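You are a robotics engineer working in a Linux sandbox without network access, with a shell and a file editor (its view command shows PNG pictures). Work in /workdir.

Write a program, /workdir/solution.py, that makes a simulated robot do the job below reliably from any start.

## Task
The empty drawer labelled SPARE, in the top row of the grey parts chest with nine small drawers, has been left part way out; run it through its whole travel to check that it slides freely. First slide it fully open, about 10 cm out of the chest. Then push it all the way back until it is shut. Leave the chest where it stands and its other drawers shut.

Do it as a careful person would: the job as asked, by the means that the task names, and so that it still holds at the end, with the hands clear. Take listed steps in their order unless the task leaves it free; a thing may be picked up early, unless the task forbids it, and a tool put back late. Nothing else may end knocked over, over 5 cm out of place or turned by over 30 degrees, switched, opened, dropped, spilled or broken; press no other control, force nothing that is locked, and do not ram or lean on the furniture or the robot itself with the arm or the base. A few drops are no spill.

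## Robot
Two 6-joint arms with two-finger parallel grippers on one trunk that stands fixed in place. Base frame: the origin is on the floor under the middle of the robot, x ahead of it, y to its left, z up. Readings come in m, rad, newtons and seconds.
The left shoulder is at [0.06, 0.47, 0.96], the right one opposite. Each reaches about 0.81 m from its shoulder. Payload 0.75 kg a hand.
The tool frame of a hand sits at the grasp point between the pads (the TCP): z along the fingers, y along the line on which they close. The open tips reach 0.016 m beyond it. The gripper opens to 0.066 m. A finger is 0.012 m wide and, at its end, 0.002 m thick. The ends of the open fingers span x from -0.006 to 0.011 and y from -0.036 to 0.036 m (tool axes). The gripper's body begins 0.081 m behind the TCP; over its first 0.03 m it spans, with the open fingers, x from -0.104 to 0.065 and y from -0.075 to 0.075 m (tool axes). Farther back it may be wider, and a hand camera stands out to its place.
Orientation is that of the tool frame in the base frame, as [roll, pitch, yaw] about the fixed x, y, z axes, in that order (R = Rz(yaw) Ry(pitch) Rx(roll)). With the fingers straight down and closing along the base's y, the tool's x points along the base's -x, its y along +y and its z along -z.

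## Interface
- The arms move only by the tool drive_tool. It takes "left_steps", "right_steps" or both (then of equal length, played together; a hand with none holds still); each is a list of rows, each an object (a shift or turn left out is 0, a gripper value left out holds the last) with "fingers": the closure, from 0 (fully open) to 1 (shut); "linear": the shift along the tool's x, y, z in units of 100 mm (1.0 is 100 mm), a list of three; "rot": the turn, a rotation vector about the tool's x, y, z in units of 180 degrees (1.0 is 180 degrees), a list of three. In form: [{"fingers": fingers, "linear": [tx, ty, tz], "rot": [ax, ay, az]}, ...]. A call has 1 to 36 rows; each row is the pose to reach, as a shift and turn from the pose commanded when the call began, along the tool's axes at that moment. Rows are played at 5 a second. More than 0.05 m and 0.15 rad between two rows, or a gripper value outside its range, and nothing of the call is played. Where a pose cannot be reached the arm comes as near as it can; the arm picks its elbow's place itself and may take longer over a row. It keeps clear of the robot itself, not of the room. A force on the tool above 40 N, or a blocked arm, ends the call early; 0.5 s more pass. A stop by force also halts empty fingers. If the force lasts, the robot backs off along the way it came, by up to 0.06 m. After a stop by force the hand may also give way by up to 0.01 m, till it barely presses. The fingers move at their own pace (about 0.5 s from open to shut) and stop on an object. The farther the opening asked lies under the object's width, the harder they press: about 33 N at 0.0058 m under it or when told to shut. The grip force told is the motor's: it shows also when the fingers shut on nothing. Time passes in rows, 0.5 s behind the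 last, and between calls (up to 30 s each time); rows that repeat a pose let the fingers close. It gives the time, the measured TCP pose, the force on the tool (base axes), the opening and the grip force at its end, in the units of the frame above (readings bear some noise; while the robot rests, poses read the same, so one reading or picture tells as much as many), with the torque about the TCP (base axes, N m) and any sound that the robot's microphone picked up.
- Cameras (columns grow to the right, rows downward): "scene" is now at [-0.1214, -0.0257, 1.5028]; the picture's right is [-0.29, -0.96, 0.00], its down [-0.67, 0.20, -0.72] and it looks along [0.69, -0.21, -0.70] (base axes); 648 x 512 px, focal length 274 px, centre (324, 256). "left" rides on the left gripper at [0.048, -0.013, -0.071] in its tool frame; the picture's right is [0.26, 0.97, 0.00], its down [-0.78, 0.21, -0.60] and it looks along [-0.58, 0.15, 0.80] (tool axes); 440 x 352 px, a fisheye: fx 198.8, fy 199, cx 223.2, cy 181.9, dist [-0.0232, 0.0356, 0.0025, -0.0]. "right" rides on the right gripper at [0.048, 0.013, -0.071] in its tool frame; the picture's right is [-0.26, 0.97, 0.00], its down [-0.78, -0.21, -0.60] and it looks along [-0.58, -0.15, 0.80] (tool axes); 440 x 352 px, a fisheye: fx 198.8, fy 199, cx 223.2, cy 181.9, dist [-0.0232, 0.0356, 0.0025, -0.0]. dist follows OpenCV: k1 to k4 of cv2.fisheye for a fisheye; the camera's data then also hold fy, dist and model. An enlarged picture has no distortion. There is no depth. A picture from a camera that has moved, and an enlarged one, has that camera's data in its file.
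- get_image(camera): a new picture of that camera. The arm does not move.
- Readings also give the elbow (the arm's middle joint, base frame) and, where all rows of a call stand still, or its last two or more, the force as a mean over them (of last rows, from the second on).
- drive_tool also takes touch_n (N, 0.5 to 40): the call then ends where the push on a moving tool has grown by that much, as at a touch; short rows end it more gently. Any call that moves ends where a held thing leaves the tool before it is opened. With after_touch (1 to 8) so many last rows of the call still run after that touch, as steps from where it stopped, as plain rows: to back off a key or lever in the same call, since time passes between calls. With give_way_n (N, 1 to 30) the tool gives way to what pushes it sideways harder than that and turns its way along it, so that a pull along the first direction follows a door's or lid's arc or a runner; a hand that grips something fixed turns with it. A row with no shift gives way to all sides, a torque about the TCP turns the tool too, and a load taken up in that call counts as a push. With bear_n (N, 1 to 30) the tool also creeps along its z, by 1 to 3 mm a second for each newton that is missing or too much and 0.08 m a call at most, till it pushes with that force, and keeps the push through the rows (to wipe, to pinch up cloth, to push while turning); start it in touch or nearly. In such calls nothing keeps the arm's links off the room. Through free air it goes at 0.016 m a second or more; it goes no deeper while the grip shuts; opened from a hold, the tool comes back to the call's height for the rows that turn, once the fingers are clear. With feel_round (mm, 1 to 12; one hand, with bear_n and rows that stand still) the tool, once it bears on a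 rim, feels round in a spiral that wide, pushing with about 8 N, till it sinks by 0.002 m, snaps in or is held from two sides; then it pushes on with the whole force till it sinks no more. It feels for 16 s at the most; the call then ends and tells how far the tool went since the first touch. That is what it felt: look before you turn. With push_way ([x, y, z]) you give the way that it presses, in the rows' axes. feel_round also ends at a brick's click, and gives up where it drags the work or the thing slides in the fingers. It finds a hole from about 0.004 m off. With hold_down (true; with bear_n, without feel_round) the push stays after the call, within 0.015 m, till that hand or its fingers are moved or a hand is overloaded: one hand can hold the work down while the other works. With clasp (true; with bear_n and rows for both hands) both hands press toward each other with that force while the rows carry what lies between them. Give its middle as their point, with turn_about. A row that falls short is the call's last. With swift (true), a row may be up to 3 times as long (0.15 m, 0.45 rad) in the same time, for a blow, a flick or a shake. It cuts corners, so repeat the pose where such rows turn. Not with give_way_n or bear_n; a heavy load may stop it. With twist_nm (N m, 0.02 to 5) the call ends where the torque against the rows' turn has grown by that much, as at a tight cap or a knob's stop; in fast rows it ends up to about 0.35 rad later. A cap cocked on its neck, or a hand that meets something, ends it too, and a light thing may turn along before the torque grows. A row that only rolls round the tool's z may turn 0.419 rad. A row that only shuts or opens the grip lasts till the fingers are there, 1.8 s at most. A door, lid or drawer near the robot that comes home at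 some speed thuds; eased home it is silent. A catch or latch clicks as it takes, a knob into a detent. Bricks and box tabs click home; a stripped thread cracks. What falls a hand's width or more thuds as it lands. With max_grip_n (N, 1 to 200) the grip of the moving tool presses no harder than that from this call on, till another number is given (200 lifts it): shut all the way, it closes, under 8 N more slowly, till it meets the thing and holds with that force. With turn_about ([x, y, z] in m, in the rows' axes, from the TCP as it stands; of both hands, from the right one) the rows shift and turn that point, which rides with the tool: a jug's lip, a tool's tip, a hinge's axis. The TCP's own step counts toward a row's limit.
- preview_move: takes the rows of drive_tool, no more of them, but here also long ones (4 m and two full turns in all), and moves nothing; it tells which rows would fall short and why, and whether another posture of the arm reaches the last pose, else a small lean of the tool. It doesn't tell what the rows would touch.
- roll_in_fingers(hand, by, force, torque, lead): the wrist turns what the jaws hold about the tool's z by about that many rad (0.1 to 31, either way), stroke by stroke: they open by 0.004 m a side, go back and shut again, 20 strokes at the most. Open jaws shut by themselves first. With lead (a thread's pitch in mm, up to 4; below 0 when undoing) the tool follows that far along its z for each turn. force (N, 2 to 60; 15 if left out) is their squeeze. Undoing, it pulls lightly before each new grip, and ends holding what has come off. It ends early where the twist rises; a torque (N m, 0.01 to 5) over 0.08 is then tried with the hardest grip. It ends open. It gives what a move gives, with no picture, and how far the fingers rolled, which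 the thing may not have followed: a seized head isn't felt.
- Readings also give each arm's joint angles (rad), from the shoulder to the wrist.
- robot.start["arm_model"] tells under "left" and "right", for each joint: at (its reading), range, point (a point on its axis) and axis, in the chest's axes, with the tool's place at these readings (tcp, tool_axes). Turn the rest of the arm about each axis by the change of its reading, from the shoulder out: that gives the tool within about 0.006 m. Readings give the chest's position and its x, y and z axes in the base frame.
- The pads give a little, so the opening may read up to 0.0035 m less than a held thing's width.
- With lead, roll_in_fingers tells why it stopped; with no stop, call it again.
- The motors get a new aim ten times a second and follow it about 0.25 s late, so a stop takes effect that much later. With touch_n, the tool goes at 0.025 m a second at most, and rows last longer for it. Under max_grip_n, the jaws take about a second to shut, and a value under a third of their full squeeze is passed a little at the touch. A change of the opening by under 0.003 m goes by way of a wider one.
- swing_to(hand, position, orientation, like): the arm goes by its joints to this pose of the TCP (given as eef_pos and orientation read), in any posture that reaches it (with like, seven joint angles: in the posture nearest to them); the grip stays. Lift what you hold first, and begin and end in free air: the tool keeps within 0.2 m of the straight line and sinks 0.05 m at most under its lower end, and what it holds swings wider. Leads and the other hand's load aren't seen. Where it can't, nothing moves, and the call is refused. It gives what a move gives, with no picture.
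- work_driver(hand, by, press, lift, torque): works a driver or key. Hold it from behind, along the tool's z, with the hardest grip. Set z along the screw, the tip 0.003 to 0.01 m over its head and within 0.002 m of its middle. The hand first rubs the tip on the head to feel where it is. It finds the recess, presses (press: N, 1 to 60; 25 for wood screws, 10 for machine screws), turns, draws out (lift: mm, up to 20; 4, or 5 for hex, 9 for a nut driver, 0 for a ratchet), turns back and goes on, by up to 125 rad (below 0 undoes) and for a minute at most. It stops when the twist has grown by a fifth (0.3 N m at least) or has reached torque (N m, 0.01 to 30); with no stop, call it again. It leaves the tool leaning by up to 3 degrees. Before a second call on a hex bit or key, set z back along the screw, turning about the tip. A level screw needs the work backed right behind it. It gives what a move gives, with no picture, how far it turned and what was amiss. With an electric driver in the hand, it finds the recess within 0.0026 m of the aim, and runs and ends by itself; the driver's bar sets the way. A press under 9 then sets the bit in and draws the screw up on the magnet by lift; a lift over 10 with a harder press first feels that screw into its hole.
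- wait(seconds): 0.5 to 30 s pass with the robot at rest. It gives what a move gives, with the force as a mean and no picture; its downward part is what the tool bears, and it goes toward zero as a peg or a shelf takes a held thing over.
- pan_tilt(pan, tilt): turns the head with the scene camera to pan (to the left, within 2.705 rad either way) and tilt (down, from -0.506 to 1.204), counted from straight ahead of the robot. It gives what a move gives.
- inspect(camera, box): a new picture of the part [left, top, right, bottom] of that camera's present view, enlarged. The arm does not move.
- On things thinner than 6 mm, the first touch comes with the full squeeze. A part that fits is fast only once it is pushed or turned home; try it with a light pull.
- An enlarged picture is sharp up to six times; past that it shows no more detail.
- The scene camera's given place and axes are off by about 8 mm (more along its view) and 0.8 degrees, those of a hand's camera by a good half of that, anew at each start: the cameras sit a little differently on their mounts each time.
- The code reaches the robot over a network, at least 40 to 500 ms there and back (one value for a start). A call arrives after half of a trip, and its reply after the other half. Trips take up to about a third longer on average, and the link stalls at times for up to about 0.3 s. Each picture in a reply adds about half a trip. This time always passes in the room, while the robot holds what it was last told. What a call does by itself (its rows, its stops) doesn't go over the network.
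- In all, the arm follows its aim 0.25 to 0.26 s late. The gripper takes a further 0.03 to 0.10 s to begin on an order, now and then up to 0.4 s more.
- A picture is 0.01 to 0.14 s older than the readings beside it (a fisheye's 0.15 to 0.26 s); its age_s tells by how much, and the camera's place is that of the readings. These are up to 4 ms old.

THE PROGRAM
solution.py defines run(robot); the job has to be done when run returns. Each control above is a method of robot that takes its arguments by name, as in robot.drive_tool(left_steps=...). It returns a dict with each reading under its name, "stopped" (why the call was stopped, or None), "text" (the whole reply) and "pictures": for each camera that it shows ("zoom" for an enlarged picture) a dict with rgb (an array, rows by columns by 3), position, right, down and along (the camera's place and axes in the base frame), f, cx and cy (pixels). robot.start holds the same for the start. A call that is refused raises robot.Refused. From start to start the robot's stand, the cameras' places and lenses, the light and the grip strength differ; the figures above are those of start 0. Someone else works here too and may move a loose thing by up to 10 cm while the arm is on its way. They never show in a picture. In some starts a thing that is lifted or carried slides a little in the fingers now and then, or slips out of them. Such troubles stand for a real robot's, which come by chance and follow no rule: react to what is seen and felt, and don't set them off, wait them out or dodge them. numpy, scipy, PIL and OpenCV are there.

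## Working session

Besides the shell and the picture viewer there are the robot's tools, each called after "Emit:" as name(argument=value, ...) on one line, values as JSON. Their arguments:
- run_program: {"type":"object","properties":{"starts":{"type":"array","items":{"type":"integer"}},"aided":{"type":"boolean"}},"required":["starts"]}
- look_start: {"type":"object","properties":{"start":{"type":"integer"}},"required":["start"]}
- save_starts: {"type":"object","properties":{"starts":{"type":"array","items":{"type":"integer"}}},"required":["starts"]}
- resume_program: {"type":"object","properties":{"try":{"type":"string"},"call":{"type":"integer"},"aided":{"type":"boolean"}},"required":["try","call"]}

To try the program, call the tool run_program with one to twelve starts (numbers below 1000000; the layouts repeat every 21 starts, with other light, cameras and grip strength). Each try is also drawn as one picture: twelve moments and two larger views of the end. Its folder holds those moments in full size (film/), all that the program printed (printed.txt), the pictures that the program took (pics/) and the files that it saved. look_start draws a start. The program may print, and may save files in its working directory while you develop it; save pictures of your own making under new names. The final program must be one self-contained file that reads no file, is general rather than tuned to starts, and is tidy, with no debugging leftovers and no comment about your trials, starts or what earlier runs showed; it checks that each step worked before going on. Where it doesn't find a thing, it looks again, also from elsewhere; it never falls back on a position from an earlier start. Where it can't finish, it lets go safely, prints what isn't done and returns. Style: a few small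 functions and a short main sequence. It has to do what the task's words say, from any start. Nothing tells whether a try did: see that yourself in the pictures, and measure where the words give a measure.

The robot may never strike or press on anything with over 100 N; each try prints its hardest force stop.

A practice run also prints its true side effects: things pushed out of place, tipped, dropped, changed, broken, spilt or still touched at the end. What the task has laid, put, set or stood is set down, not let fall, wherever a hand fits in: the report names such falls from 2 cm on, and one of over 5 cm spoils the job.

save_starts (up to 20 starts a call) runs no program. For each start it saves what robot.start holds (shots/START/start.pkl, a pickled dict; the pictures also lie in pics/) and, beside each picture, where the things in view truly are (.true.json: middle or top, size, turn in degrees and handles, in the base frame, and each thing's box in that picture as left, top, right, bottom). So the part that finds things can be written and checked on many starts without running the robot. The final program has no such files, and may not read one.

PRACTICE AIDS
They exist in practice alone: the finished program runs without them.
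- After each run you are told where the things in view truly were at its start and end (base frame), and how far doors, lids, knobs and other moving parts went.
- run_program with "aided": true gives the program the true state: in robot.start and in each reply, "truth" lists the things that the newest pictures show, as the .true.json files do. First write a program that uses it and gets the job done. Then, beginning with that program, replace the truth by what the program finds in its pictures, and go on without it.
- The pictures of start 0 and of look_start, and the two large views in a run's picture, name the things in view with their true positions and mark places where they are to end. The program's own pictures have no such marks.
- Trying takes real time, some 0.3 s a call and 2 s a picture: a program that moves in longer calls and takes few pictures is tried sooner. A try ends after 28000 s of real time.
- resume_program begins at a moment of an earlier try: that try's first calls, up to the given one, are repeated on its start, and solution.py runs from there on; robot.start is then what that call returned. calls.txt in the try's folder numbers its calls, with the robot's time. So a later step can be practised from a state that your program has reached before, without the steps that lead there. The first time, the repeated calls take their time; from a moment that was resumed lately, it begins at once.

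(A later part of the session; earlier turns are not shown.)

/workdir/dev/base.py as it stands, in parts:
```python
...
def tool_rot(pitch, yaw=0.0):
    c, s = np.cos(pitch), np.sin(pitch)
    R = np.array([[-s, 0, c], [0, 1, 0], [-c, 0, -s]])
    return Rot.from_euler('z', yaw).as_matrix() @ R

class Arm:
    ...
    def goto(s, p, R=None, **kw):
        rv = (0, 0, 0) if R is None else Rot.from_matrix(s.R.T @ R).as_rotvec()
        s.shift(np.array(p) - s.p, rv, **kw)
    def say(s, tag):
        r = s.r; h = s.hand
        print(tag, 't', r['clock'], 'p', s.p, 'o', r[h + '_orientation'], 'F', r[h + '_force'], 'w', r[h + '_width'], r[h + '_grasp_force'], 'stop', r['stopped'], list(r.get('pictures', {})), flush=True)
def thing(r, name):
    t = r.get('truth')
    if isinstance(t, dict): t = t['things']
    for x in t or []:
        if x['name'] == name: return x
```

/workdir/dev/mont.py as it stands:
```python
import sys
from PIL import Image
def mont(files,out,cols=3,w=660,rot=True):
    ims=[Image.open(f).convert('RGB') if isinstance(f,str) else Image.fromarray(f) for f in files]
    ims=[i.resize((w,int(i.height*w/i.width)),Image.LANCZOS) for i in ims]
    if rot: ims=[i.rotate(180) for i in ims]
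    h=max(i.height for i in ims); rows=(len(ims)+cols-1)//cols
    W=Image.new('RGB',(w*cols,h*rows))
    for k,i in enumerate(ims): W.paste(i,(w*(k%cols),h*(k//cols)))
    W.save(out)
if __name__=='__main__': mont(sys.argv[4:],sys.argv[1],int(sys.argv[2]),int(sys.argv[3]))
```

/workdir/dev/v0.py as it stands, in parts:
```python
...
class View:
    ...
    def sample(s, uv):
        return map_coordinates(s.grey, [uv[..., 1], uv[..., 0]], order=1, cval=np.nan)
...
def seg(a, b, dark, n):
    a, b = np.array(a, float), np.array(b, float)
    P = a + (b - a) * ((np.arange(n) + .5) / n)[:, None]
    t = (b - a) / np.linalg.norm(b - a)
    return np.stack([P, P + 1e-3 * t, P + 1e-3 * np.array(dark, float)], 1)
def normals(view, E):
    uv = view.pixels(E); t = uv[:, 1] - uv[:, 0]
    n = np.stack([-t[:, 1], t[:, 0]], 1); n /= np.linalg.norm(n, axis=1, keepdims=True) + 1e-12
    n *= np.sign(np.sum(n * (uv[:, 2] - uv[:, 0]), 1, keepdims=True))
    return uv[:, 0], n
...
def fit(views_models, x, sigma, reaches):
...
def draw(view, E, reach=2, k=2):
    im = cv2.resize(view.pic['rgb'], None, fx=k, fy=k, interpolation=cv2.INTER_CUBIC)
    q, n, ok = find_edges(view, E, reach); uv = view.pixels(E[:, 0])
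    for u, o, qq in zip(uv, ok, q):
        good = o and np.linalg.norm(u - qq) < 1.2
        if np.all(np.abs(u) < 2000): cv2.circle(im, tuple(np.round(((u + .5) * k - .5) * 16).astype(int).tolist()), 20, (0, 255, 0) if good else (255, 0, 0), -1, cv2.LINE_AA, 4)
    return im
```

```bash
cd /workdir; cat > dev/chest1.py <<'E'
import sys; sys.path.insert(0,'dev')
from v0 import *
from mont import mont
L=pickle.load(open('runs/004_start0/log.pkl','rb'))
L3=pickle.load(open('runs/003_start0/log.pkl','rb'))
pics=[L[7][1],L[10][1],L[9][1],L3[1][1]['pictures']['zoom'],L3[3][1]['pictures']['zoom']]
def contrast(view,E,d=1.5):
    sh=E.shape[:-2]
    uv,n=normals(view,E.reshape(-1,3,3))
    a,b=view.sample(uv-d*n),view.sample(uv+d*n)
    return np.clip(np.nan_to_num((a-b)/(a+20)),-0.3,0.5).reshape(sh)
def drawer(sh,eye):
    hw,top,bot,kr,kd,kz=sh
    E=[seg([0,-hw+.004,top],[0,hw-.004,top],[0,0,1],8),seg([0,-hw+.004,-bot],[0,hw-.004,-bot],[0,0,-1],8),
       seg([0,-hw,top-.004],[0,-hw,-bot+.004],[0,-1,0],6),seg([0,hw,top-.004],[0,hw,-bot+.004],[0,1,0],6)]
    a=np.arange(12)*np.pi/6; u=np.stack([0*a,np.cos(a),np.sin(a)],1); t=np.stack([0*a,-np.sin(a),np.cos(a)],1)
    P=u*kr+[-kd,0,kz]
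    E.append(np.stack([P,P+1e-3*t,P-1e-3*u],1))
    return np.concatenate(E)
def chest(sh,e):
    return np.concatenate([drawer(sh,0)+[-e*(r==1 and c==-1),c*.095,r*.056] for r in(-1,0,1) for c in (-1,0,1)])
def place(E,x): return E@Rot.from_rotvec(x[3:6]).as_matrix().T+x[:3]
SH=[.0435,.023,.025,.007,.012,-.008]
X=[];V=[]
for p in pics:
    v=View(p); E=chest(SH,.035)
    g=np.stack(np.meshgrid(*[np.arange(-21,22,3.)]*3),-1).reshape(-1,3)*1e-3+[.505,.09,.866]
    best=[]
    for roll in (-.04,0,.04):
      for yaw in (-.04,0,.04):
        sc=contrast(v,place(E[::2],np.r_[0,0,0,roll,0,yaw])[None]+g[:,None,None],2.5).mean(1); best.append((sc.max(),np.r_[g[np.argmax(sc)],roll,0,yaw]))
    x=max(best,key=lambda b:b[0])[1]
    x,r=fit([(v,lambda x:place(E,x))],x,[.02]*3+[.1]*3,[8,6,4,3,2]); print(x,len(r),r.std())
    X.append(x);V.append(v)
use=[0,1,3,4]
VM=[(V[i],lambda x,k=k:place(chest(x[:6],x[6]),x[7+6*k:13+6*k])) for k,i in enumerate(use)]
x,r=fit(VM,np.r_[SH,.035,np.concatenate([X[i] for i in use])],[.003]*7+([.02]*3+[.1]*3)*len(use),[4,3,2,2]); print(x[:7],len(r),r.std()); print(x[7:].reshape(-1,6))
mont([draw(v,m(x)) for v,m in VM[:2]]+[draw(V[2],place(chest(x[:6],x[6]),X[2]))],'dev/a.png',3,660)
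E
python3 dev/chest1.py
```

```text
[ 0.5212  0.0839  0.8907  0.0061 -0.0613  0.0051] 272 0.35483440191406906
[ 0.5166  0.0856  0.8822  0.0208 -0.0501  0.0151] 163 0.4053830450323998
[ 0.5071  0.0972  0.8684  0.0118 -0.0473  0.0391] 122 0.482531982011245
[ 0.5213  0.0834  0.8907  0.0069 -0.0613  0.0032] 287 0.34815234804535744
[ 0.5171  0.0847  0.8839  0.0168 -0.0531  0.0126] 180 0.3556318921873524
[ 0.0429  0.0228  0.0249  0.0071  0.0132 -0.008   0.0354] 910 0.3207621054664676
[[ 0.5201  0.0839  0.8909  0.0056 -0.0642  0.005 ]
 [ 0.516   0.0854  0.8822  0.0199 -0.0533  0.0136]
 [ 0.5201  0.0834  0.8909  0.0064 -0.0656  0.003 ]
 [ 0.5163  0.0846  0.884   0.0164 -0.0578  0.0117]]
```

View /workdir/dev/a.png

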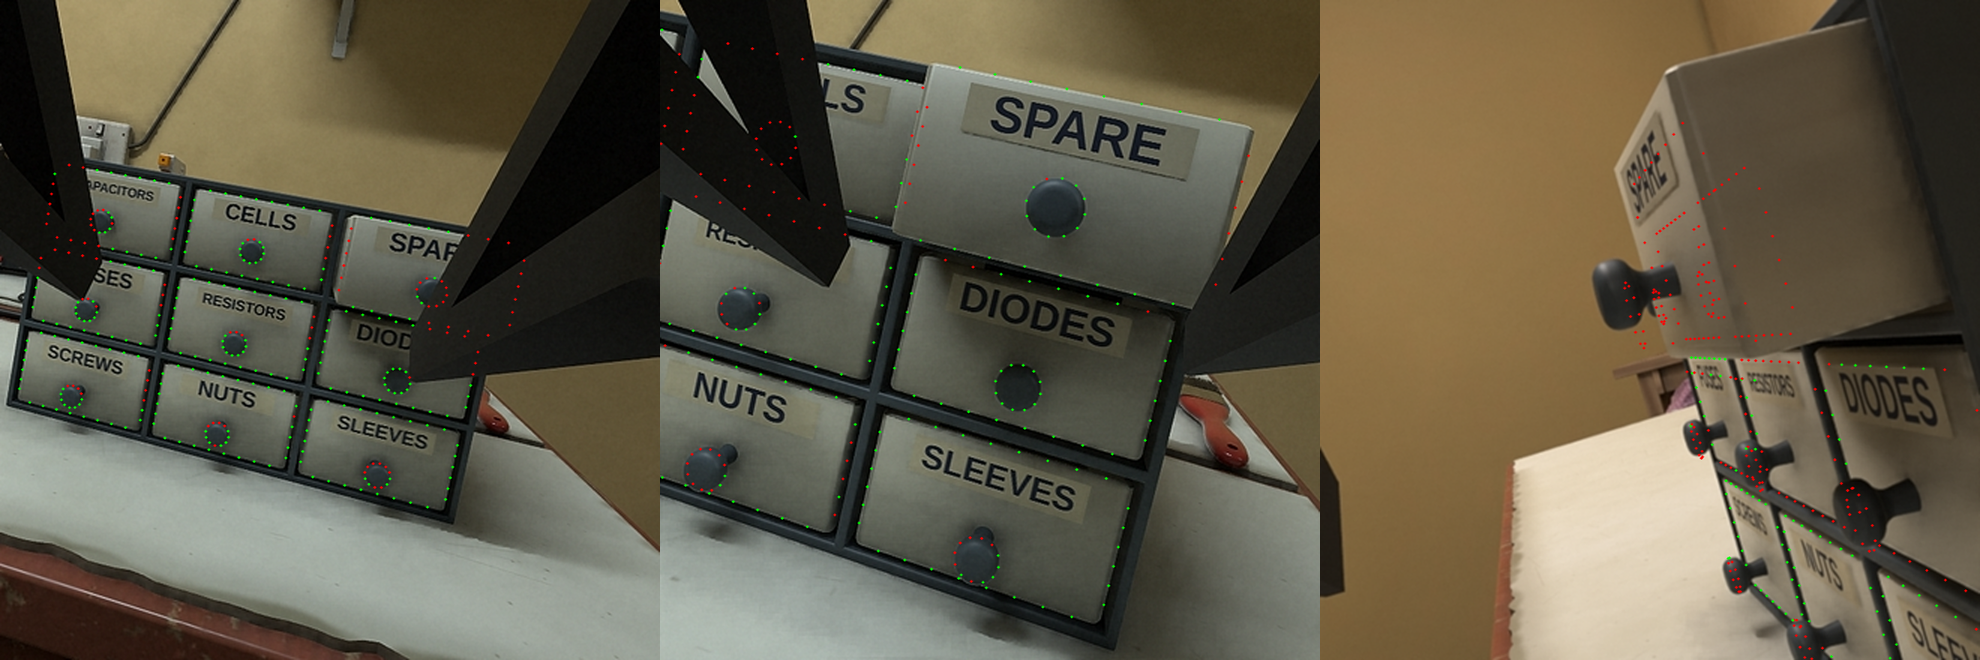

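```bash
cd /workdir; cat > dev/e3.py <<'E'
def run(robot):
    log = []
    knob = np.array(thing(robot.start, 'spare drawer')['handles'][0]) if thing(robot.start, 'spare drawer') else np.array([.508, 0, .914])
    Rt = Arm(robot, 'right'); L = Arm(robot, 'left')
    def pic(tag, box=[95, 15, 345, 235]):
        r = robot.inspect(camera='left', box=box)
        log.append((tag, r['pictures']['zoom'], L.p, L.R, L.r['left_width'], knob)); return r
    Rt.goto([0.25, -0.35, 1.12], step=0.03); Rt.say('park')
    L.goto([0.27, 0.10, 1.01], tool_rot(np.radians(18)), step=0.03, hold=2); L.say('survey')
    pic('survey')
    R = tool_rot(np.radians(35))
    L.goto(knob + [-0.08, 0.03, 0.02], R, hold=2); L.say('mid'); pic('mid')
    L.goto(knob + [-0.035, 0, 0.0], R, hold=2); L.say('near'); pic('near')
    pickle.dump(log, open('log.pkl', 'wb'))
E
cat dev/base.py dev/e3.py > solution.py
```

```text
(no output)
```

Emit:
run_program(starts=[1,2,3,4,5,6,7,8], aided=true)

```text
start 1: the program ran to its end; ended at 12 s after 7 calls; force stops 0; side effects: none; picture: runs/005_start1/film.png
truly, at the start (base frame, m): spare drawer middle [0.59, 0.045, 0.913], slid to 0.035 (shut 0.0, open 0.105); diodes drawer middle [0.625, 0.045, 0.857], slid to 0.0 (shut 0.0, open 0.105); cells drawer middle [0.625, 0.14, 0.913], slid to 0.0 (shut 0.0, open 0.105); capacitors drawer middle [0.625, 0.235, 0.913], slid to 0.0 (shut 0.0, open 0.105); battery middle [0.634, 0.14, 0.907], turned -86.0 degrees; sleeves drawer middle [0.625, 0.045, 0.801], slid to -0.0 (shut 0.0, open 0.105); resistors drawer middle [0.625, 0.14, 0.857], slid to 0.0 (shut 0.0, open 0.105); fuses drawer middle [0.625, 0.235, 0.857], slid to 0.0 (shut 0.0, open 0.105); parts chest middle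 [0.63, 0.14, 0.866], turned -90.0 degrees; nuts drawer middle [0.625, 0.14, 0.801], slid to 0.0 (shut 0.0, open 0.105); screws drawer middle [0.625, 0.235, 0.801], slid to 0.0 (shut 0.0, open 0.105)
truly, at the end (base frame, m): spare drawer middle [0.59, 0.045, 0.913], slid to 0.035 (shut 0.0, open 0.105); diodes drawer middle [0.625, 0.045, 0.857], slid to 0.0 (shut 0.0, open 0.105); cells drawer middle [0.625, 0.14, 0.913], slid to 0.0 (shut 0.0, open 0.105); resistors drawer middle [0.625, 0.14, 0.857], slid to 0.0 (shut 0.0, open 0.105); sleeves drawer middle [0.625, 0.045, 0.801], slid to -0.0 (shut 0.0, open 0.105); parts chest middle [0.63, 0.14, 0.866], turned -90.0 degrees; nuts drawer middle [0.625, 0.14, 0.801], slid to 0.0 (shut 0.0, open 0.105); capacitors drawer middle [0.625, 0.235, 0.913], slid to 0.0 (shut 0.0, open 0.105); fuses drawer middle [0.625, 0.235, 0.857], slid to 0.0 (shut 0.0, open 0.105); screws drawer middle [0.625, 0.235, 0.801], slid to 0.0 (shut 0.0, open 0.105); right bench drawer middle [0.631, 0.175, 0.666], slid to 0.0 (shut 0.0, open 0.3); mobile phone middle [0.84, 0.075, 0.784], turned -165.0 degrees; paint brush middle [0.83, -0.095, 0.787], turned -2.0 degrees
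truly, parts that move: spare drawer slides from 0 (shut) to 105 (open) mm: 35 at the start, 35 to 35 on the way, 35 at the end; diodes drawer slides from 0 (shut) to 105 (open) mm: 0 at the start, 0 to 0 on the way, 0 at the end; cells drawer slides from 0 (shut) to 105 (open) mm: 0 at the start, 0 to 0 on the way, 0 at the end; capacitors drawer slides from 0 (shut) to 105 (open) mm: 0 at the start, 0 to 0 on the way, 0 at the end; sleeves drawer slides from 0 (shut) to 105 (open) mm: -0 at the start, -0 to -0 on the way, -0 at the end; resistors drawer slides from 0 (shut) to 105 (open) mm: 0 at the start, 0 to 0 on the way, 0 at the end; fuses drawer slides from 0 (shut) to 105 (open) mm: 0 at the start, 0 to 0 on the way, 0 at the end; nuts drawer slides from 0 (shut) to 105 (open) mm: 0 at the start, 0 to 0 on the way, 0 at the end
park t 2.9 p [ 0.2531 -0.3507  1.1199] o [-3.141, -0.004, -3.141] F [9.4, 8.3, 7.1] w 0.0661 0.0 stop None []
survey t 6.6 p [0.2684 0.099  1.015 ] o [-3.089, 1.26, -3.098] F [0.9, -0.6, 4.2] w 0.0661 0.1 stop None []
mid t 10.0 p [0.4272 0.0795 0.9311] o [3.121, 0.958, 3.128] F [-9.7, 14.4, 1.3] w 0.0661 0.1 stop None []
near t 12.1 p [0.4716 0.0444 0.9128] o [3.133, 0.962, 3.14] F [-10.9, 15.8, 2.5] w 0.0661 0.0 stop None []

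start 2: the program ran to its end; ended at 13 s after 7 calls; force stops 0; side effects: none; picture: runs/005_start2/film.png
truly, at the start (base frame, m): spare drawer middle [0.59, -0.005, 0.913], slid to 0.035 (shut 0.0, open 0.105); capacitors drawer middle [0.625, 0.185, 0.913], slid to 0.0 (shut 0.0, open 0.105); cells drawer middle [0.625, 0.09, 0.913], slid to 0.0 (shut 0.0, open 0.105); diodes drawer middle [0.625, -0.005, 0.857], slid to 0.0 (shut 0.0, open 0.105); fuses drawer middle [0.625, 0.185, 0.857], slid to 0.0 (shut 0.0, open 0.105); resistors drawer middle [0.625, 0.09, 0.857], slid to 0.0 (shut 0.0, open 0.105); parts chest middle [0.63, 0.09, 0.866], turned -90.0 degrees; sleeves drawer middle [0.625, -0.005, 0.801], slid to -0.0 (shut 0.0, open 0.105); screws drawer middle [0.625, 0.185, 0.801], slid to 0.0 (shut 0.0, open 0.105); nuts drawer middle [0.625, 0.09, 0.801], slid to 0.0 (shut 0.0, open 0.105)
truly, at the end (base frame, m): spare drawer middle [0.59, -0.005, 0.913], slid to 0.035 (shut 0.0, open 0.105); diodes drawer middle [0.625, -0.005, 0.857], slid to 0.0 (shut 0.0, open 0.105); cells drawer middle [0.625, 0.09, 0.913], slid to 0.0 (shut 0.0, open 0.105); sleeves drawer middle [0.625, -0.005, 0.801], slid to -0.0 (shut 0.0, open 0.105); resistors drawer middle [0.625, 0.09, 0.857], slid to 0.0 (shut 0.0, open 0.105); parts chest middle [0.63, 0.09, 0.866], turned -90.0 degrees; nuts drawer middle [0.625, 0.09, 0.801], slid to 0.0 (shut 0.0, open 0.105); capacitors drawer middle [0.625, 0.185, 0.913], slid to 0.0 (shut 0.0, open 0.105); fuses drawer middle [0.625, 0.185, 0.857], slid to 0.0 (shut 0.0, open 0.105); screws drawer middle [0.625, 0.185, 0.801], slid to 0.0 (shut 0.0, open 0.105); right bench drawer middle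 [0.631, 0.125, 0.666], slid to 0.0 (shut 0.0, open 0.3); paint brush middle [0.83, -0.145, 0.787], turned -2.0 degrees
truly, parts that move: spare drawer slides from 0 (shut) to 105 (open) mm: 35 at the start, 35 to 35 on the way, 35 at the end; capacitors drawer slides from 0 (shut) to 105 (open) mm: 0 at the start, 0 to 0 on the way, 0 at the end; cells drawer slides from 0 (shut) to 105 (open) mm: 0 at the start, 0 to 0 on the way, 0 at the end; diodes drawer slides from 0 (shut) to 105 (open) mm: 0 at the start, 0 to 0 on the way, 0 at the end; fuses drawer slides from 0 (shut) to 105 (open) mm: 0 at the start, 0 to 0 on the way, 0 at the end; resistors drawer slides from 0 (shut) to 105 (open) mm: 0 at the start, 0 to 0 on the way, 0 at the end; sleeves drawer slides from 0 (shut) to 105 (open) mm: -0 at the start, -0 to -0 on the way, -0 at the end; screws drawer slides from 0 (shut) to 105 (open) mm: 0 at the start, 0 to 0 on the way, 0 at the end
park t 2.5 p [ 0.2522 -0.3483  1.1195] o [-3.138, -0.011, -3.14] F [10.1, 7.8, 7.5] w 0.0661 0.0 stop None []
survey t 6.2 p [0.2707 0.1002 1.0164] o [-3.093, 1.26, -3.091] F [1.6, -2.4, 5.1] w 0.0661 0.0 stop None []
mid t 9.7 p [0.4245 0.0274 0.9292] o [3.119, 0.961, 3.119] F [-9.0, 17.5, 1.2] w 0.0661 0.1 stop None []
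near t 12.0 p [ 0.4732 -0.0069  0.9131] o [3.135, 0.958, 3.133] F [-9.9, 14.4, 1.7] w 0.0661 0.0 stop None []

start 3: the program ran to its end; ended at 13 s after 7 calls; force stops 0; side effects: none; picture: runs/005_start3/film.png
truly, at the start (base frame, m): spare drawer middle [0.54, -0.005, 0.913], slid to 0.035 (shut 0.0, open 0.105); diodes drawer middle [0.575, -0.005, 0.857], slid to 0.0 (shut 0.0, open 0.105); cells drawer middle [0.575, 0.09, 0.913], slid to 0.0 (shut 0.0, open 0.105); sleeves drawer middle [0.575, -0.005, 0.801], slid to -0.0 (shut 0.0, open 0.105); capacitors drawer middle [0.575, 0.185, 0.913], slid to 0.0 (shut 0.0, open 0.105); resistors drawer middle [0.575, 0.09, 0.857], slid to 0.0 (shut 0.0, open 0.105); parts chest middle [0.58, 0.09, 0.866], turned -90.0 degrees; fuses drawer middle [0.575, 0.185, 0.857], slid to 0.0 (shut 0.0, open 0.105); nuts drawer middle [0.575, 0.09, 0.801], slid to 0.0 (shut 0.0, open 0.105); screws drawer middle [0.575, 0.185, 0.801], slid to 0.0 (shut 0.0, open 0.105)
truly, at the end (base frame, m): spare drawer middle [0.54, -0.005, 0.913], slid to 0.035 (shut 0.0, open 0.105); diodes drawer middle [0.575, -0.005, 0.857], slid to 0.0 (shut 0.0, open 0.105); cells drawer middle [0.575, 0.09, 0.913], slid to 0.0 (shut 0.0, open 0.105); resistors drawer middle [0.575, 0.09, 0.857], slid to 0.0 (shut 0.0, open 0.105); sleeves drawer middle [0.575, -0.005, 0.801], slid to -0.0 (shut 0.0, open 0.105); parts chest middle [0.58, 0.09, 0.866], turned -90.0 degrees; nuts drawer middle [0.575, 0.09, 0.801], slid to 0.0 (shut 0.0, open 0.105); capacitors drawer middle [0.575, 0.185, 0.913], slid to 0.0 (shut 0.0, open 0.105); fuses drawer middle [0.575, 0.185, 0.857], slid to 0.0 (shut 0.0, open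 0.105); screws drawer middle [0.575, 0.185, 0.801], slid to 0.0 (shut 0.0, open 0.105); right bench drawer middle [0.581, 0.125, 0.666], slid to 0.0 (shut 0.0, open 0.3); paint brush middle [0.78, -0.145, 0.787], turned -2.0 degrees
truly, parts that move: spare drawer slides from 0 (shut) to 105 (open) mm: 35 at the start, 35 to 35 on the way, 35 at the end; diodes drawer slides from 0 (shut) to 105 (open) mm: 0 at the start, 0 to 0 on the way, 0 at the end; cells drawer slides from 0 (shut) to 105 (open) mm: 0 at the start, 0 to 0 on the way, 0 at the end; sleeves drawer slides from 0 (shut) to 105 (open) mm: -0 at the start, -0 to -0 on the way, -0 at the end; capacitors drawer slides from 0 (shut) to 105 (open) mm: 0 at the start, 0 to 0 on the way, 0 at the end; resistors drawer slides from 0 (shut) to 105 (open) mm: 0 at the start, 0 to 0 on the way, 0 at the end; fuses drawer slides from 0 (shut) to 105 (open) mm: 0 at the start, 0 to 0 on the way, 0 at the end; nuts drawer slides from 0 (shut) to 105 (open) mm: 0 at the start, 0 to 0 on the way, 0 at the end
park t 2.7 p [ 0.252  -0.3498  1.1222] o [-3.138, -0.002, -3.14] F [7.9, 7.9, 7.6] w 0.0659 0.1 stop None []
survey t 6.5 p [0.271  0.0998 1.0167] o [-3.08, 1.255, -3.088] F [1.7, -1.9, 4.9] w 0.0659 0.1 stop None []
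mid t 9.7 p [0.3754 0.0283 0.9298] o [3.114, 0.967, 3.124] F [-5.9, 15.5, 1.0] w 0.0659 0.1 stop None []
near t 12.1 p [ 0.425  -0.0071  0.9131] o [-3.141, 0.956, 3.14] F [-2.6, 4.7, 1.2] w 0.0659 0.0 stop None []

start 4: the program ran to its end; ended at 12 s after 7 calls; force stops 0; side effects: none; picture: runs/005_start4/film.png
truly, at the start (base frame, m): spare drawer middle [0.59, 0.045, 0.913], slid to 0.035 (shut 0.0, open 0.105); capacitors drawer middle [0.625, 0.235, 0.913], slid to 0.0 (shut 0.0, open 0.105); cells drawer middle [0.625, 0.14, 0.913], slid to 0.0 (shut 0.0, open 0.105); fuses drawer middle [0.625, 0.235, 0.857], slid to 0.0 (shut 0.0, open 0.105); resistors drawer middle [0.625, 0.14, 0.857], slid to 0.0 (shut 0.0, open 0.105); parts chest middle [0.63, 0.14, 0.866], turned -90.0 degrees; diodes drawer middle [0.625, 0.045, 0.857], slid to 0.0 (shut 0.0, open 0.105); screws drawer middle [0.625, 0.235, 0.801], slid to 0.0 (shut 0.0, open 0.105); nuts drawer middle [0.625, 0.14, 0.801], slid to 0.0 (shut 0.0, open 0.105); sleeves drawer middle [0.625, 0.045, 0.801], slid to -0.0 (shut 0.0, open 0.105)
truly, at the end (base frame, m): spare drawer middle [0.59, 0.045, 0.913], slid to 0.035 (shut 0.0, open 0.105); diodes drawer middle [0.625, 0.045, 0.857], slid to 0.0 (shut 0.0, open 0.105); cells drawer middle [0.625, 0.14, 0.913], slid to 0.0 (shut 0.0, open 0.105); resistors drawer middle [0.625, 0.14, 0.857], slid to 0.0 (shut 0.0, open 0.105); sleeves drawer middle [0.625, 0.045, 0.801], slid to -0.0 (shut 0.0, open 0.105); parts chest middle [0.63, 0.14, 0.866], turned -90.0 degrees; nuts drawer middle [0.625, 0.14, 0.801], slid to 0.0 (shut 0.0, open 0.105); capacitors drawer middle [0.625, 0.235, 0.913], slid to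 0.0 (shut 0.0, open 0.105); fuses drawer middle [0.625, 0.235, 0.857], slid to 0.0 (shut 0.0, open 0.105); screws drawer middle [0.625, 0.235, 0.801], slid to 0.0 (shut 0.0, open 0.105); right bench drawer middle [0.631, 0.175, 0.666], slid to 0.0 (shut 0.0, open 0.3); paint brush middle [0.83, -0.095, 0.787], turned -2.0 degrees
truly, parts that move: spare drawer slides from 0 (shut) to 105 (open) mm: 35 at the start, 35 to 35 on the way, 35 at the end; capacitors drawer slides from 0 (shut) to 105 (open) mm: 0 at the start, 0 to 0 on the way, 0 at the end; cells drawer slides from 0 (shut) to 105 (open) mm: 0 at the start, 0 to 0 on the way, 0 at the end; fuses drawer slides from 0 (shut) to 105 (open) mm: 0 at the start, 0 to 0 on the way, 0 at the end; resistors drawer slides from 0 (shut) to 105 (open) mm: 0 at the start, 0 to 0 on the way, 0 at the end; diodes drawer slides from 0 (shut) to 105 (open) mm: 0 at the start, 0 to 0 on the way, 0 at the end; screws drawer slides from 0 (shut) to 105 (open) mm: 0 at the start, 0 to 0 on the way, 0 at the end; nuts drawer slides from 0 (shut) to 105 (open) mm: 0 at the start, 0 to 0 on the way, 0 at the end
park t 2.7 p [ 0.2534 -0.3477  1.1187] o [-3.138, -0.009, 3.142] F [10.3, 8.1, 6.3] w 0.066 0.1 stop None []
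survey t 6.4 p [0.271  0.101  1.0141] o [-3.109, 1.26, -3.108] F [1.5, 0.9, 3.4] w 0.066 0.0 stop None []
mid t 9.4 p [0.4267 0.0761 0.9336] o [3.121, 0.967, 3.128] F [-8.0, 12.6, 0.9] w 0.066 0.1 stop None []
near t 11.3 p [0.4727 0.0422 0.9122] o [-3.14, 0.957, 3.14] F [-9.4, 14.7, 1.6] w 0.066 0.1 stop None []

start 5: the program ran to its end; ended at 11 s after 7 calls; force stops 0; side effects: none; picture: runs/005_start5/film.png
truly, at the start (base frame, m): spare drawer middle [0.59, -0.005, 0.913], slid to 0.035 (shut 0.0, open 0.105); capacitors drawer middle [0.625, 0.185, 0.913], slid to 0.0 (shut 0.0, open 0.105); cells drawer middle [0.625, 0.09, 0.913], slid to 0.0 (shut 0.0, open 0.105); fuses drawer middle [0.625, 0.185, 0.857], slid to 0.0 (shut 0.0, open 0.105); resistors drawer middle [0.625, 0.09, 0.857], slid to 0.0 (shut 0.0, open 0.105); diodes drawer middle [0.625, -0.005, 0.857], slid to 0.0 (shut 0.0, open 0.105); parts chest middle [0.63, 0.09, 0.866], turned -90.0 degrees; screws drawer middle [0.625, 0.185, 0.801], slid to 0.0 (shut 0.0, open 0.105); sleeves drawer middle [0.625, -0.005, 0.801], slid to -0.0 (shut 0.0, open 0.105); nuts drawer middle [0.625, 0.09, 0.801], slid to 0.0 (shut 0.0, open 0.105)
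truly, at the end (base frame, m): spare drawer middle [0.59, -0.005, 0.913], slid to 0.035 (shut 0.0, open 0.105); diodes drawer middle [0.625, -0.005, 0.857], slid to 0.0 (shut 0.0, open 0.105); cells drawer middle [0.625, 0.09, 0.913], slid to 0.0 (shut 0.0, open 0.105); resistors drawer middle [0.625, 0.09, 0.857], slid to 0.0 (shut 0.0, open 0.105); sleeves drawer middle [0.625, -0.005, 0.801], slid to -0.0 (shut 0.0, open 0.105); parts chest middle [0.63, 0.09, 0.866], turned -90.0 degrees; nuts drawer middle [0.625, 0.09, 0.801], slid to 0.0 (shut 0.0, open 0.105); capacitors drawer middle [0.625, 0.185, 0.913], slid to 0.0 (shut 0.0, open 0.105); fuses drawer middle [0.625, 0.185, 0.857], slid to 0.0 (shut 0.0, open 0.105); screws drawer middle [0.625, 0.185, 0.801], slid to 0.0 (shut 0.0, open 0.105); right bench drawer middle [0.631, 0.125, 0.666], slid to 0.0 (shut 0.0, open 0.3); mobile phone middle [0.84, 0.025, 0.784], turned -165.0 degrees; paint brush middle [0.83, -0.145, 0.787], turned -2.0 degrees
truly, parts that move: spare drawer slides from 0 (shut) to 105 (open) mm: 35 at the start, 35 to 35 on the way, 35 at the end; capacitors drawer slides from 0 (shut) to 105 (open) mm: 0 at the start, 0 to 0 on the way, 0 at the end; cells drawer slides from 0 (shut) to 105 (open) mm: 0 at the start, 0 to 0 on the way, 0 at the end; fuses drawer slides from 0 (shut) to 105 (open) mm: 0 at the start, 0 to 0 on the way, 0 at the end; resistors drawer slides from 0 (shut) to 105 (open) mm: 0 at the start, 0 to 0 on the way, 0 at the end; diodes drawer slides from 0 (shut) to 105 (open) mm: 0 at the start, 0 to 0 on the way, 0 at the end; screws drawer slides from 0 (shut) to 105 (open) mm: 0 at the start, 0 to 0 on the way, 0 at the end; sleeves drawer slides from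 0 (shut) to 105 (open) mm: -0 at the start, -0 to -0 on the way, -0 at the end
park t 2.4 p [ 0.2525 -0.3479  1.1191] o [-3.138, -0.011, -3.142] F [8.6, 7.0, 7.1] w 0.066 0.0 stop None []
survey t 6.0 p [0.2698 0.0993 1.0167] o [-3.087, 1.26, -3.091] F [1.0, -3.6, 5.7] w 0.066 0.0 stop None []
mid t 9.1 p [0.4258 0.0296 0.9293] o [3.116, 0.961, 3.121] F [-8.6, 16.5, 1.6] w 0.066 0.1 stop None []
near t 11.0 p [ 0.4734 -0.0076  0.9126] o [3.133, 0.957, 3.131] F [-11.3, 21.9, -0.1] w 0.066 0.0 stop None []

start 6: the program ran to its end; ended at 13 s after 7 calls; force stops 0; side effects: none; picture: runs/005_start6/film.png
truly, at the start (base frame, m): spare drawer middle [0.54, -0.005, 0.913], slid to 0.035 (shut 0.0, open 0.105); diodes drawer middle [0.575, -0.005, 0.857], slid to 0.0 (shut 0.0, open 0.105); cells drawer middle [0.575, 0.09, 0.913], slid to 0.0 (shut 0.0, open 0.105); sleeves drawer middle [0.575, -0.005, 0.801], slid to -0.0 (shut 0.0, open 0.105); capacitors drawer middle [0.575, 0.185, 0.913], slid to 0.0 (shut 0.0, open 0.105); resistors drawer middle [0.575, 0.09, 0.857], slid to 0.0 (shut 0.0, open 0.105); parts chest middle [0.58, 0.09, 0.866], turned -90.0 degrees; fuses drawer middle [0.575, 0.185, 0.857], slid to 0.0 (shut 0.0, open 0.105); nuts drawer middle [0.575, 0.09, 0.801], slid to 0.0 (shut 0.0, open 0.105); screws drawer middle [0.575, 0.185, 0.801], slid to 0.0 (shut 0.0, open 0.105)
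truly, at the end (base frame, m): spare drawer middle [0.54, -0.005, 0.913], slid to 0.035 (shut 0.0, open 0.105); diodes drawer middle [0.575, -0.005, 0.857], slid to 0.0 (shut 0.0, open 0.105); cells drawer middle [0.575, 0.09, 0.913], slid to 0.0 (shut 0.0, open 0.105); sleeves drawer middle [0.575, -0.005, 0.801], slid to -0.0 (shut 0.0, open 0.105); resistors drawer middle [0.575, 0.09, 0.857], slid to 0.0 (shut 0.0, open 0.105); parts chest middle [0.58, 0.09, 0.866], turned -90.0 degrees; nuts drawer middle [0.575, 0.09, 0.801], slid to 0.0 (shut 0.0, open 0.105); capacitors drawer middle [0.575, 0.185, 0.913], slid to 0.0 (shut 0.0, open 0.105); fuses drawer middle [0.575, 0.185, 0.857], slid to 0.0 (shut 0.0, open 0.105); screws drawer middle [0.575, 0.185, 0.801], slid to 0.0 (shut 0.0, open 0.105); right bench drawer middle [0.581, 0.125, 0.666], slid to 0.0 (shut 0.0, open 0.3); paint brush middle [0.78, -0.145, 0.787], turned -2.0 degrees
truly, parts that move: spare drawer slides from 0 (shut) to 105 (open) mm: 35 at the start, 35 to 35 on the way, 35 at the end; diodes drawer slides from 0 (shut) to 105 (open) mm: 0 at the start, 0 to 0 on the way, 0 at the end; cells drawer slides from 0 (shut) to 105 (open) mm: 0 at the start, 0 to 0 on the way, 0 at the end; sleeves drawer slides from 0 (shut) to 105 (open) mm: -0 at the start, -0 to -0 on the way, -0 at the end; capacitors drawer slides from 0 (shut) to 105 (open) mm: 0 at the start, 0 to 0 on the way, 0 at the end; resistors drawer slides from 0 (shut) to 105 (open) mm: 0 at the start, 0 to 0 on the way, 0 at the end; fuses drawer slides from 0 (shut) to 105 (open) mm: 0 at the start, 0 to 0 on the way, 0 at the end; nuts drawer slides from 0 (shut) to 105 (open) mm: 0 at the start, 0 to 0 on the way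, 0 at the end
park t 2.8 p [ 0.2512 -0.3488  1.1191] o [-3.136, -0.005, 3.141] F [8.4, 7.6, 7.4] w 0.0659 0.1 stop None []
survey t 6.5 p [0.2706 0.0984 1.016 ] o [-3.085, 1.257, -3.089] F [1.3, -1.6, 4.7] w 0.0659 0.1 stop None []
mid t 9.8 p [0.3768 0.0325 0.9315] o [3.117, 0.963, 3.122] F [-7.1, 15.0, 0.7] w 0.0659 0.1 stop None []
near t 12.1 p [ 0.4234 -0.0073  0.9132] o [3.136, 0.96, 3.14] F [-8.7, 18.3, 1.5] w 0.0659 0.1 stop None []

start 7: the program ran to its end; ended at 13 s after 7 calls; force stops 0; side effects: none; picture: runs/005_start7/film.png
truly, at the start (base frame, m): spare drawer middle [0.59, 0.045, 0.913], slid to 0.035 (shut 0.0, open 0.105); cells drawer middle [0.625, 0.14, 0.913], slid to 0.0 (shut 0.0, open 0.105); capacitors drawer middle [0.625, 0.235, 0.913], slid to 0.0 (shut 0.0, open 0.105); resistors drawer middle [0.625, 0.14, 0.857], slid to 0.0 (shut 0.0, open 0.105); parts chest middle [0.63, 0.14, 0.866], turned -90.0 degrees; fuses drawer middle [0.625, 0.235, 0.857], slid to 0.0 (shut 0.0, open 0.105); diodes drawer middle [0.625, 0.045, 0.857], slid to 0.0 (shut 0.0, open 0.105); nuts drawer middle [0.625, 0.14, 0.801], slid to 0.0 (shut 0.0, open 0.105); screws drawer middle [0.625, 0.235, 0.801], slid to 0.0 (shut 0.0, open 0.105); sleeves drawer middle [0.625, 0.045, 0.801], slid to -0.0 (shut 0.0, open 0.105)
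truly, at the end (base frame, m): spare drawer middle [0.59, 0.045, 0.913], slid to 0.035 (shut 0.0, open 0.105); diodes drawer middle [0.625, 0.045, 0.857], slid to 0.0 (shut 0.0, open 0.105); cells drawer middle [0.625, 0.14, 0.913], slid to 0.0 (shut 0.0, open 0.105); resistors drawer middle [0.625, 0.14, 0.857], slid to 0.0 (shut 0.0, open 0.105); sleeves drawer middle [0.625, 0.045, 0.801], slid to -0.0 (shut 0.0, open 0.105); parts chest middle [0.63, 0.14, 0.866], turned -90.0 degrees; nuts drawer middle [0.625, 0.14, 0.801], slid to 0.0 (shut 0.0, open 0.105); capacitors drawer middle [0.625, 0.235, 0.913], slid to 0.0 (shut 0.0, open 0.105); fuses drawer middle [0.625, 0.235, 0.857], slid to 0.0 (shut 0.0, open 0.105); screws drawer middle [0.625, 0.235, 0.801], slid to 0.0 (shut 0.0, open 0.105); right bench drawer middle [0.631, 0.175, 0.666], slid to 0.0 (shut 0.0, open 0.3); paint brush middle [0.83, -0.095, 0.787], turned -2.0 degrees
truly, parts that move: spare drawer slides from 0 (shut) to 105 (open) mm: 35 at the start, 35 to 35 on the way, 35 at the end; cells drawer slides from 0 (shut) to 105 (open) mm: 0 at the start, 0 to 0 on the way, 0 at the end; capacitors drawer slides from 0 (shut) to 105 (open) mm: 0 at the start, 0 to 0 on the way, 0 at the end; resistors drawer slides from 0 (shut) to 105 (open) mm: 0 at the start, 0 to 0 on the way, 0 at the end; fuses drawer slides from 0 (shut) to 105 (open) mm: 0 at the start, 0 to 0 on the way, 0 at the end; diodes drawer slides from 0 (shut) to 105 (open) mm: 0 at the start, 0 to 0 on the way, 0 at the end; nuts drawer slides from 0 (shut) to 105 (open) mm: 0 at the start, 0 to 0 on the way, 0 at the end; screws drawer slides from 0 (shut) to 105 (open) mm: 0 at the start, 0 to 0 on the way, 0 at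 the end
park t 3.0 p [ 0.2515 -0.3504  1.1206] o [-3.136, -0.007, -3.14] F [7.9, 6.9, 6.6] w 0.0661 0.2 stop None []
survey t 6.7 p [0.2708 0.1    1.0158] o [-3.096, 1.257, -3.101] F [1.6, -0.3, 4.8] w 0.0661 0.0 stop None []
mid t 9.9 p [0.4255 0.0776 0.9315] o [3.121, 0.965, 3.128] F [-7.8, 11.9, 1.8] w 0.0661 0.0 stop None []
near t 12.2 p [0.4722 0.0445 0.9126] o [3.134, 0.953, 3.138] F [-9.0, 12.6, 2.5] w 0.0661 0.1 stop None []

start 8: the program ran to its end; ended at 11 s after 7 calls; force stops 0; side effects: none; picture: runs/005_start8/film.png
truly, at the start (base frame, m): spare drawer middle [0.59, -0.005, 0.913], slid to 0.035 (shut 0.0, open 0.105); capacitors drawer middle [0.625, 0.185, 0.913], slid to 0.0 (shut 0.0, open 0.105); cells drawer middle [0.625, 0.09, 0.913], slid to 0.0 (shut 0.0, open 0.105); fuses drawer middle [0.625, 0.185, 0.857], slid to 0.0 (shut 0.0, open 0.105); resistors drawer middle [0.625, 0.09, 0.857], slid to 0.0 (shut 0.0, open 0.105); parts chest middle [0.63, 0.09, 0.866], turned -90.0 degrees; screws drawer middle [0.625, 0.185, 0.801], slid to 0.0 (shut 0.0, open 0.105); nuts drawer middle [0.625, 0.09, 0.801], slid to 0.0 (shut 0.0, open 0.105); diodes drawer middle [0.625, -0.005, 0.857], slid to 0.0 (shut 0.0, open 0.105); sleeves drawer middle [0.625, -0.005, 0.801], slid to -0.0 (shut 0.0, open 0.105); right bench drawer middle [0.631, 0.125, 0.666], slid to 0.0 (shut 0.0, open 0.3)
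truly, at the end (base frame, m): spare drawer middle [0.59, -0.005, 0.913], slid to 0.035 (shut 0.0, open 0.105); diodes drawer middle [0.625, -0.005, 0.857], slid to 0.0 (shut 0.0, open 0.105); cells drawer middle [0.625, 0.09, 0.913], slid to 0.0 (shut 0.0, open 0.105); resistors drawer middle [0.625, 0.09, 0.857], slid to 0.0 (shut 0.0, open 0.105); sleeves drawer middle [0.625, -0.005, 0.801], slid to -0.0 (shut 0.0, open 0.105); parts chest middle [0.63, 0.09, 0.866], turned -90.0 degrees; nuts drawer middle [0.625, 0.09, 0.801], slid to 0.0 (shut 0.0, open 0.105); capacitors drawer middle [0.625, 0.185, 0.913], slid to 0.0 (shut 0.0, open 0.105); fuses drawer middle [0.625, 0.185, 0.857], slid to 0.0 (shut 0.0, open 0.105); screws drawer middle [0.625, 0.185, 0.801], slid to 0.0 (shut 0.0, open 0.105); right bench drawer middle [0.631, 0.125, 0.666], slid to 0.0 (shut 0.0, open 0.3); mobile phone middle [0.84, 0.025, 0.784], turned -165.0 degrees; paint brush middle [0.83, -0.145, 0.787], turned -2.0 degrees
truly, parts that move: spare drawer slides from 0 (shut) to 105 (open) mm: 35 at the start, 35 to 35 on the way, 35 at the end; capacitors drawer slides from 0 (shut) to 105 (open) mm: 0 at the start, 0 to 0 on the way, 0 at the end; cells drawer slides from 0 (shut) to 105 (open) mm: 0 at the start, 0 to 0 on the way, 0 at the end; fuses drawer slides from 0 (shut) to 105 (open) mm: 0 at the start, 0 to 0 on the way, 0 at the end; resistors drawer slides from 0 (shut) to 105 (open) mm: 0 at the start, 0 to 0 on the way, 0 at the end; screws drawer slides from 0 (shut) to 105 (open) mm: 0 at the start, 0 to 0 on the way, 0 at the end; nuts drawer slides from 0 (shut) to 105 (open) mm: 0 at the start, 0 to 0 on the way, 0 at the end; diodes drawer slides from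 0 (shut) to 105 (open) mm: 0 at the start, 0 to 0 on the way, 0 at the end
park t 2.6 p [ 0.2533 -0.3483  1.1215] o [-3.138, -0.009, -3.141] F [9.5, 6.8, 7.5] w 0.0661 0.0 stop None []
survey t 6.2 p [0.2705 0.1006 1.0138] o [-3.114, 1.264, -3.112] F [1.0, 3.2, 2.7] w 0.0661 0.0 stop None []
mid t 9.3 p [0.4243 0.0253 0.9314] o [3.119, 0.956, 3.123] F [-7.8, 14.8, 1.4] w 0.0661 0.1 stop None []
near t 11.0 p [ 0.473  -0.0048  0.914 ] o [3.141, 0.96, 3.14] F [-10.5, 18.0, 0.9] w 0.0661 0.0 stop None []
```

```bash
cd /workdir; python3 - <<'E'
import pickle,sys
sys.path.insert(0,'dev')
from mont import mont
ims=[]
for k in (0,2):
  for i in range(1,9):
    L=pickle.load(open(f'runs/005_start{i}/log.pkl','rb')); ims.append(L[k][1]['rgb'])
print(L[0][1]['f'],L[0][1]['cx'],L[0][1]['cy'])
mont(ims,'dev/a.png',4,420)
E
```

```text
220.5 227.6 332.5
```

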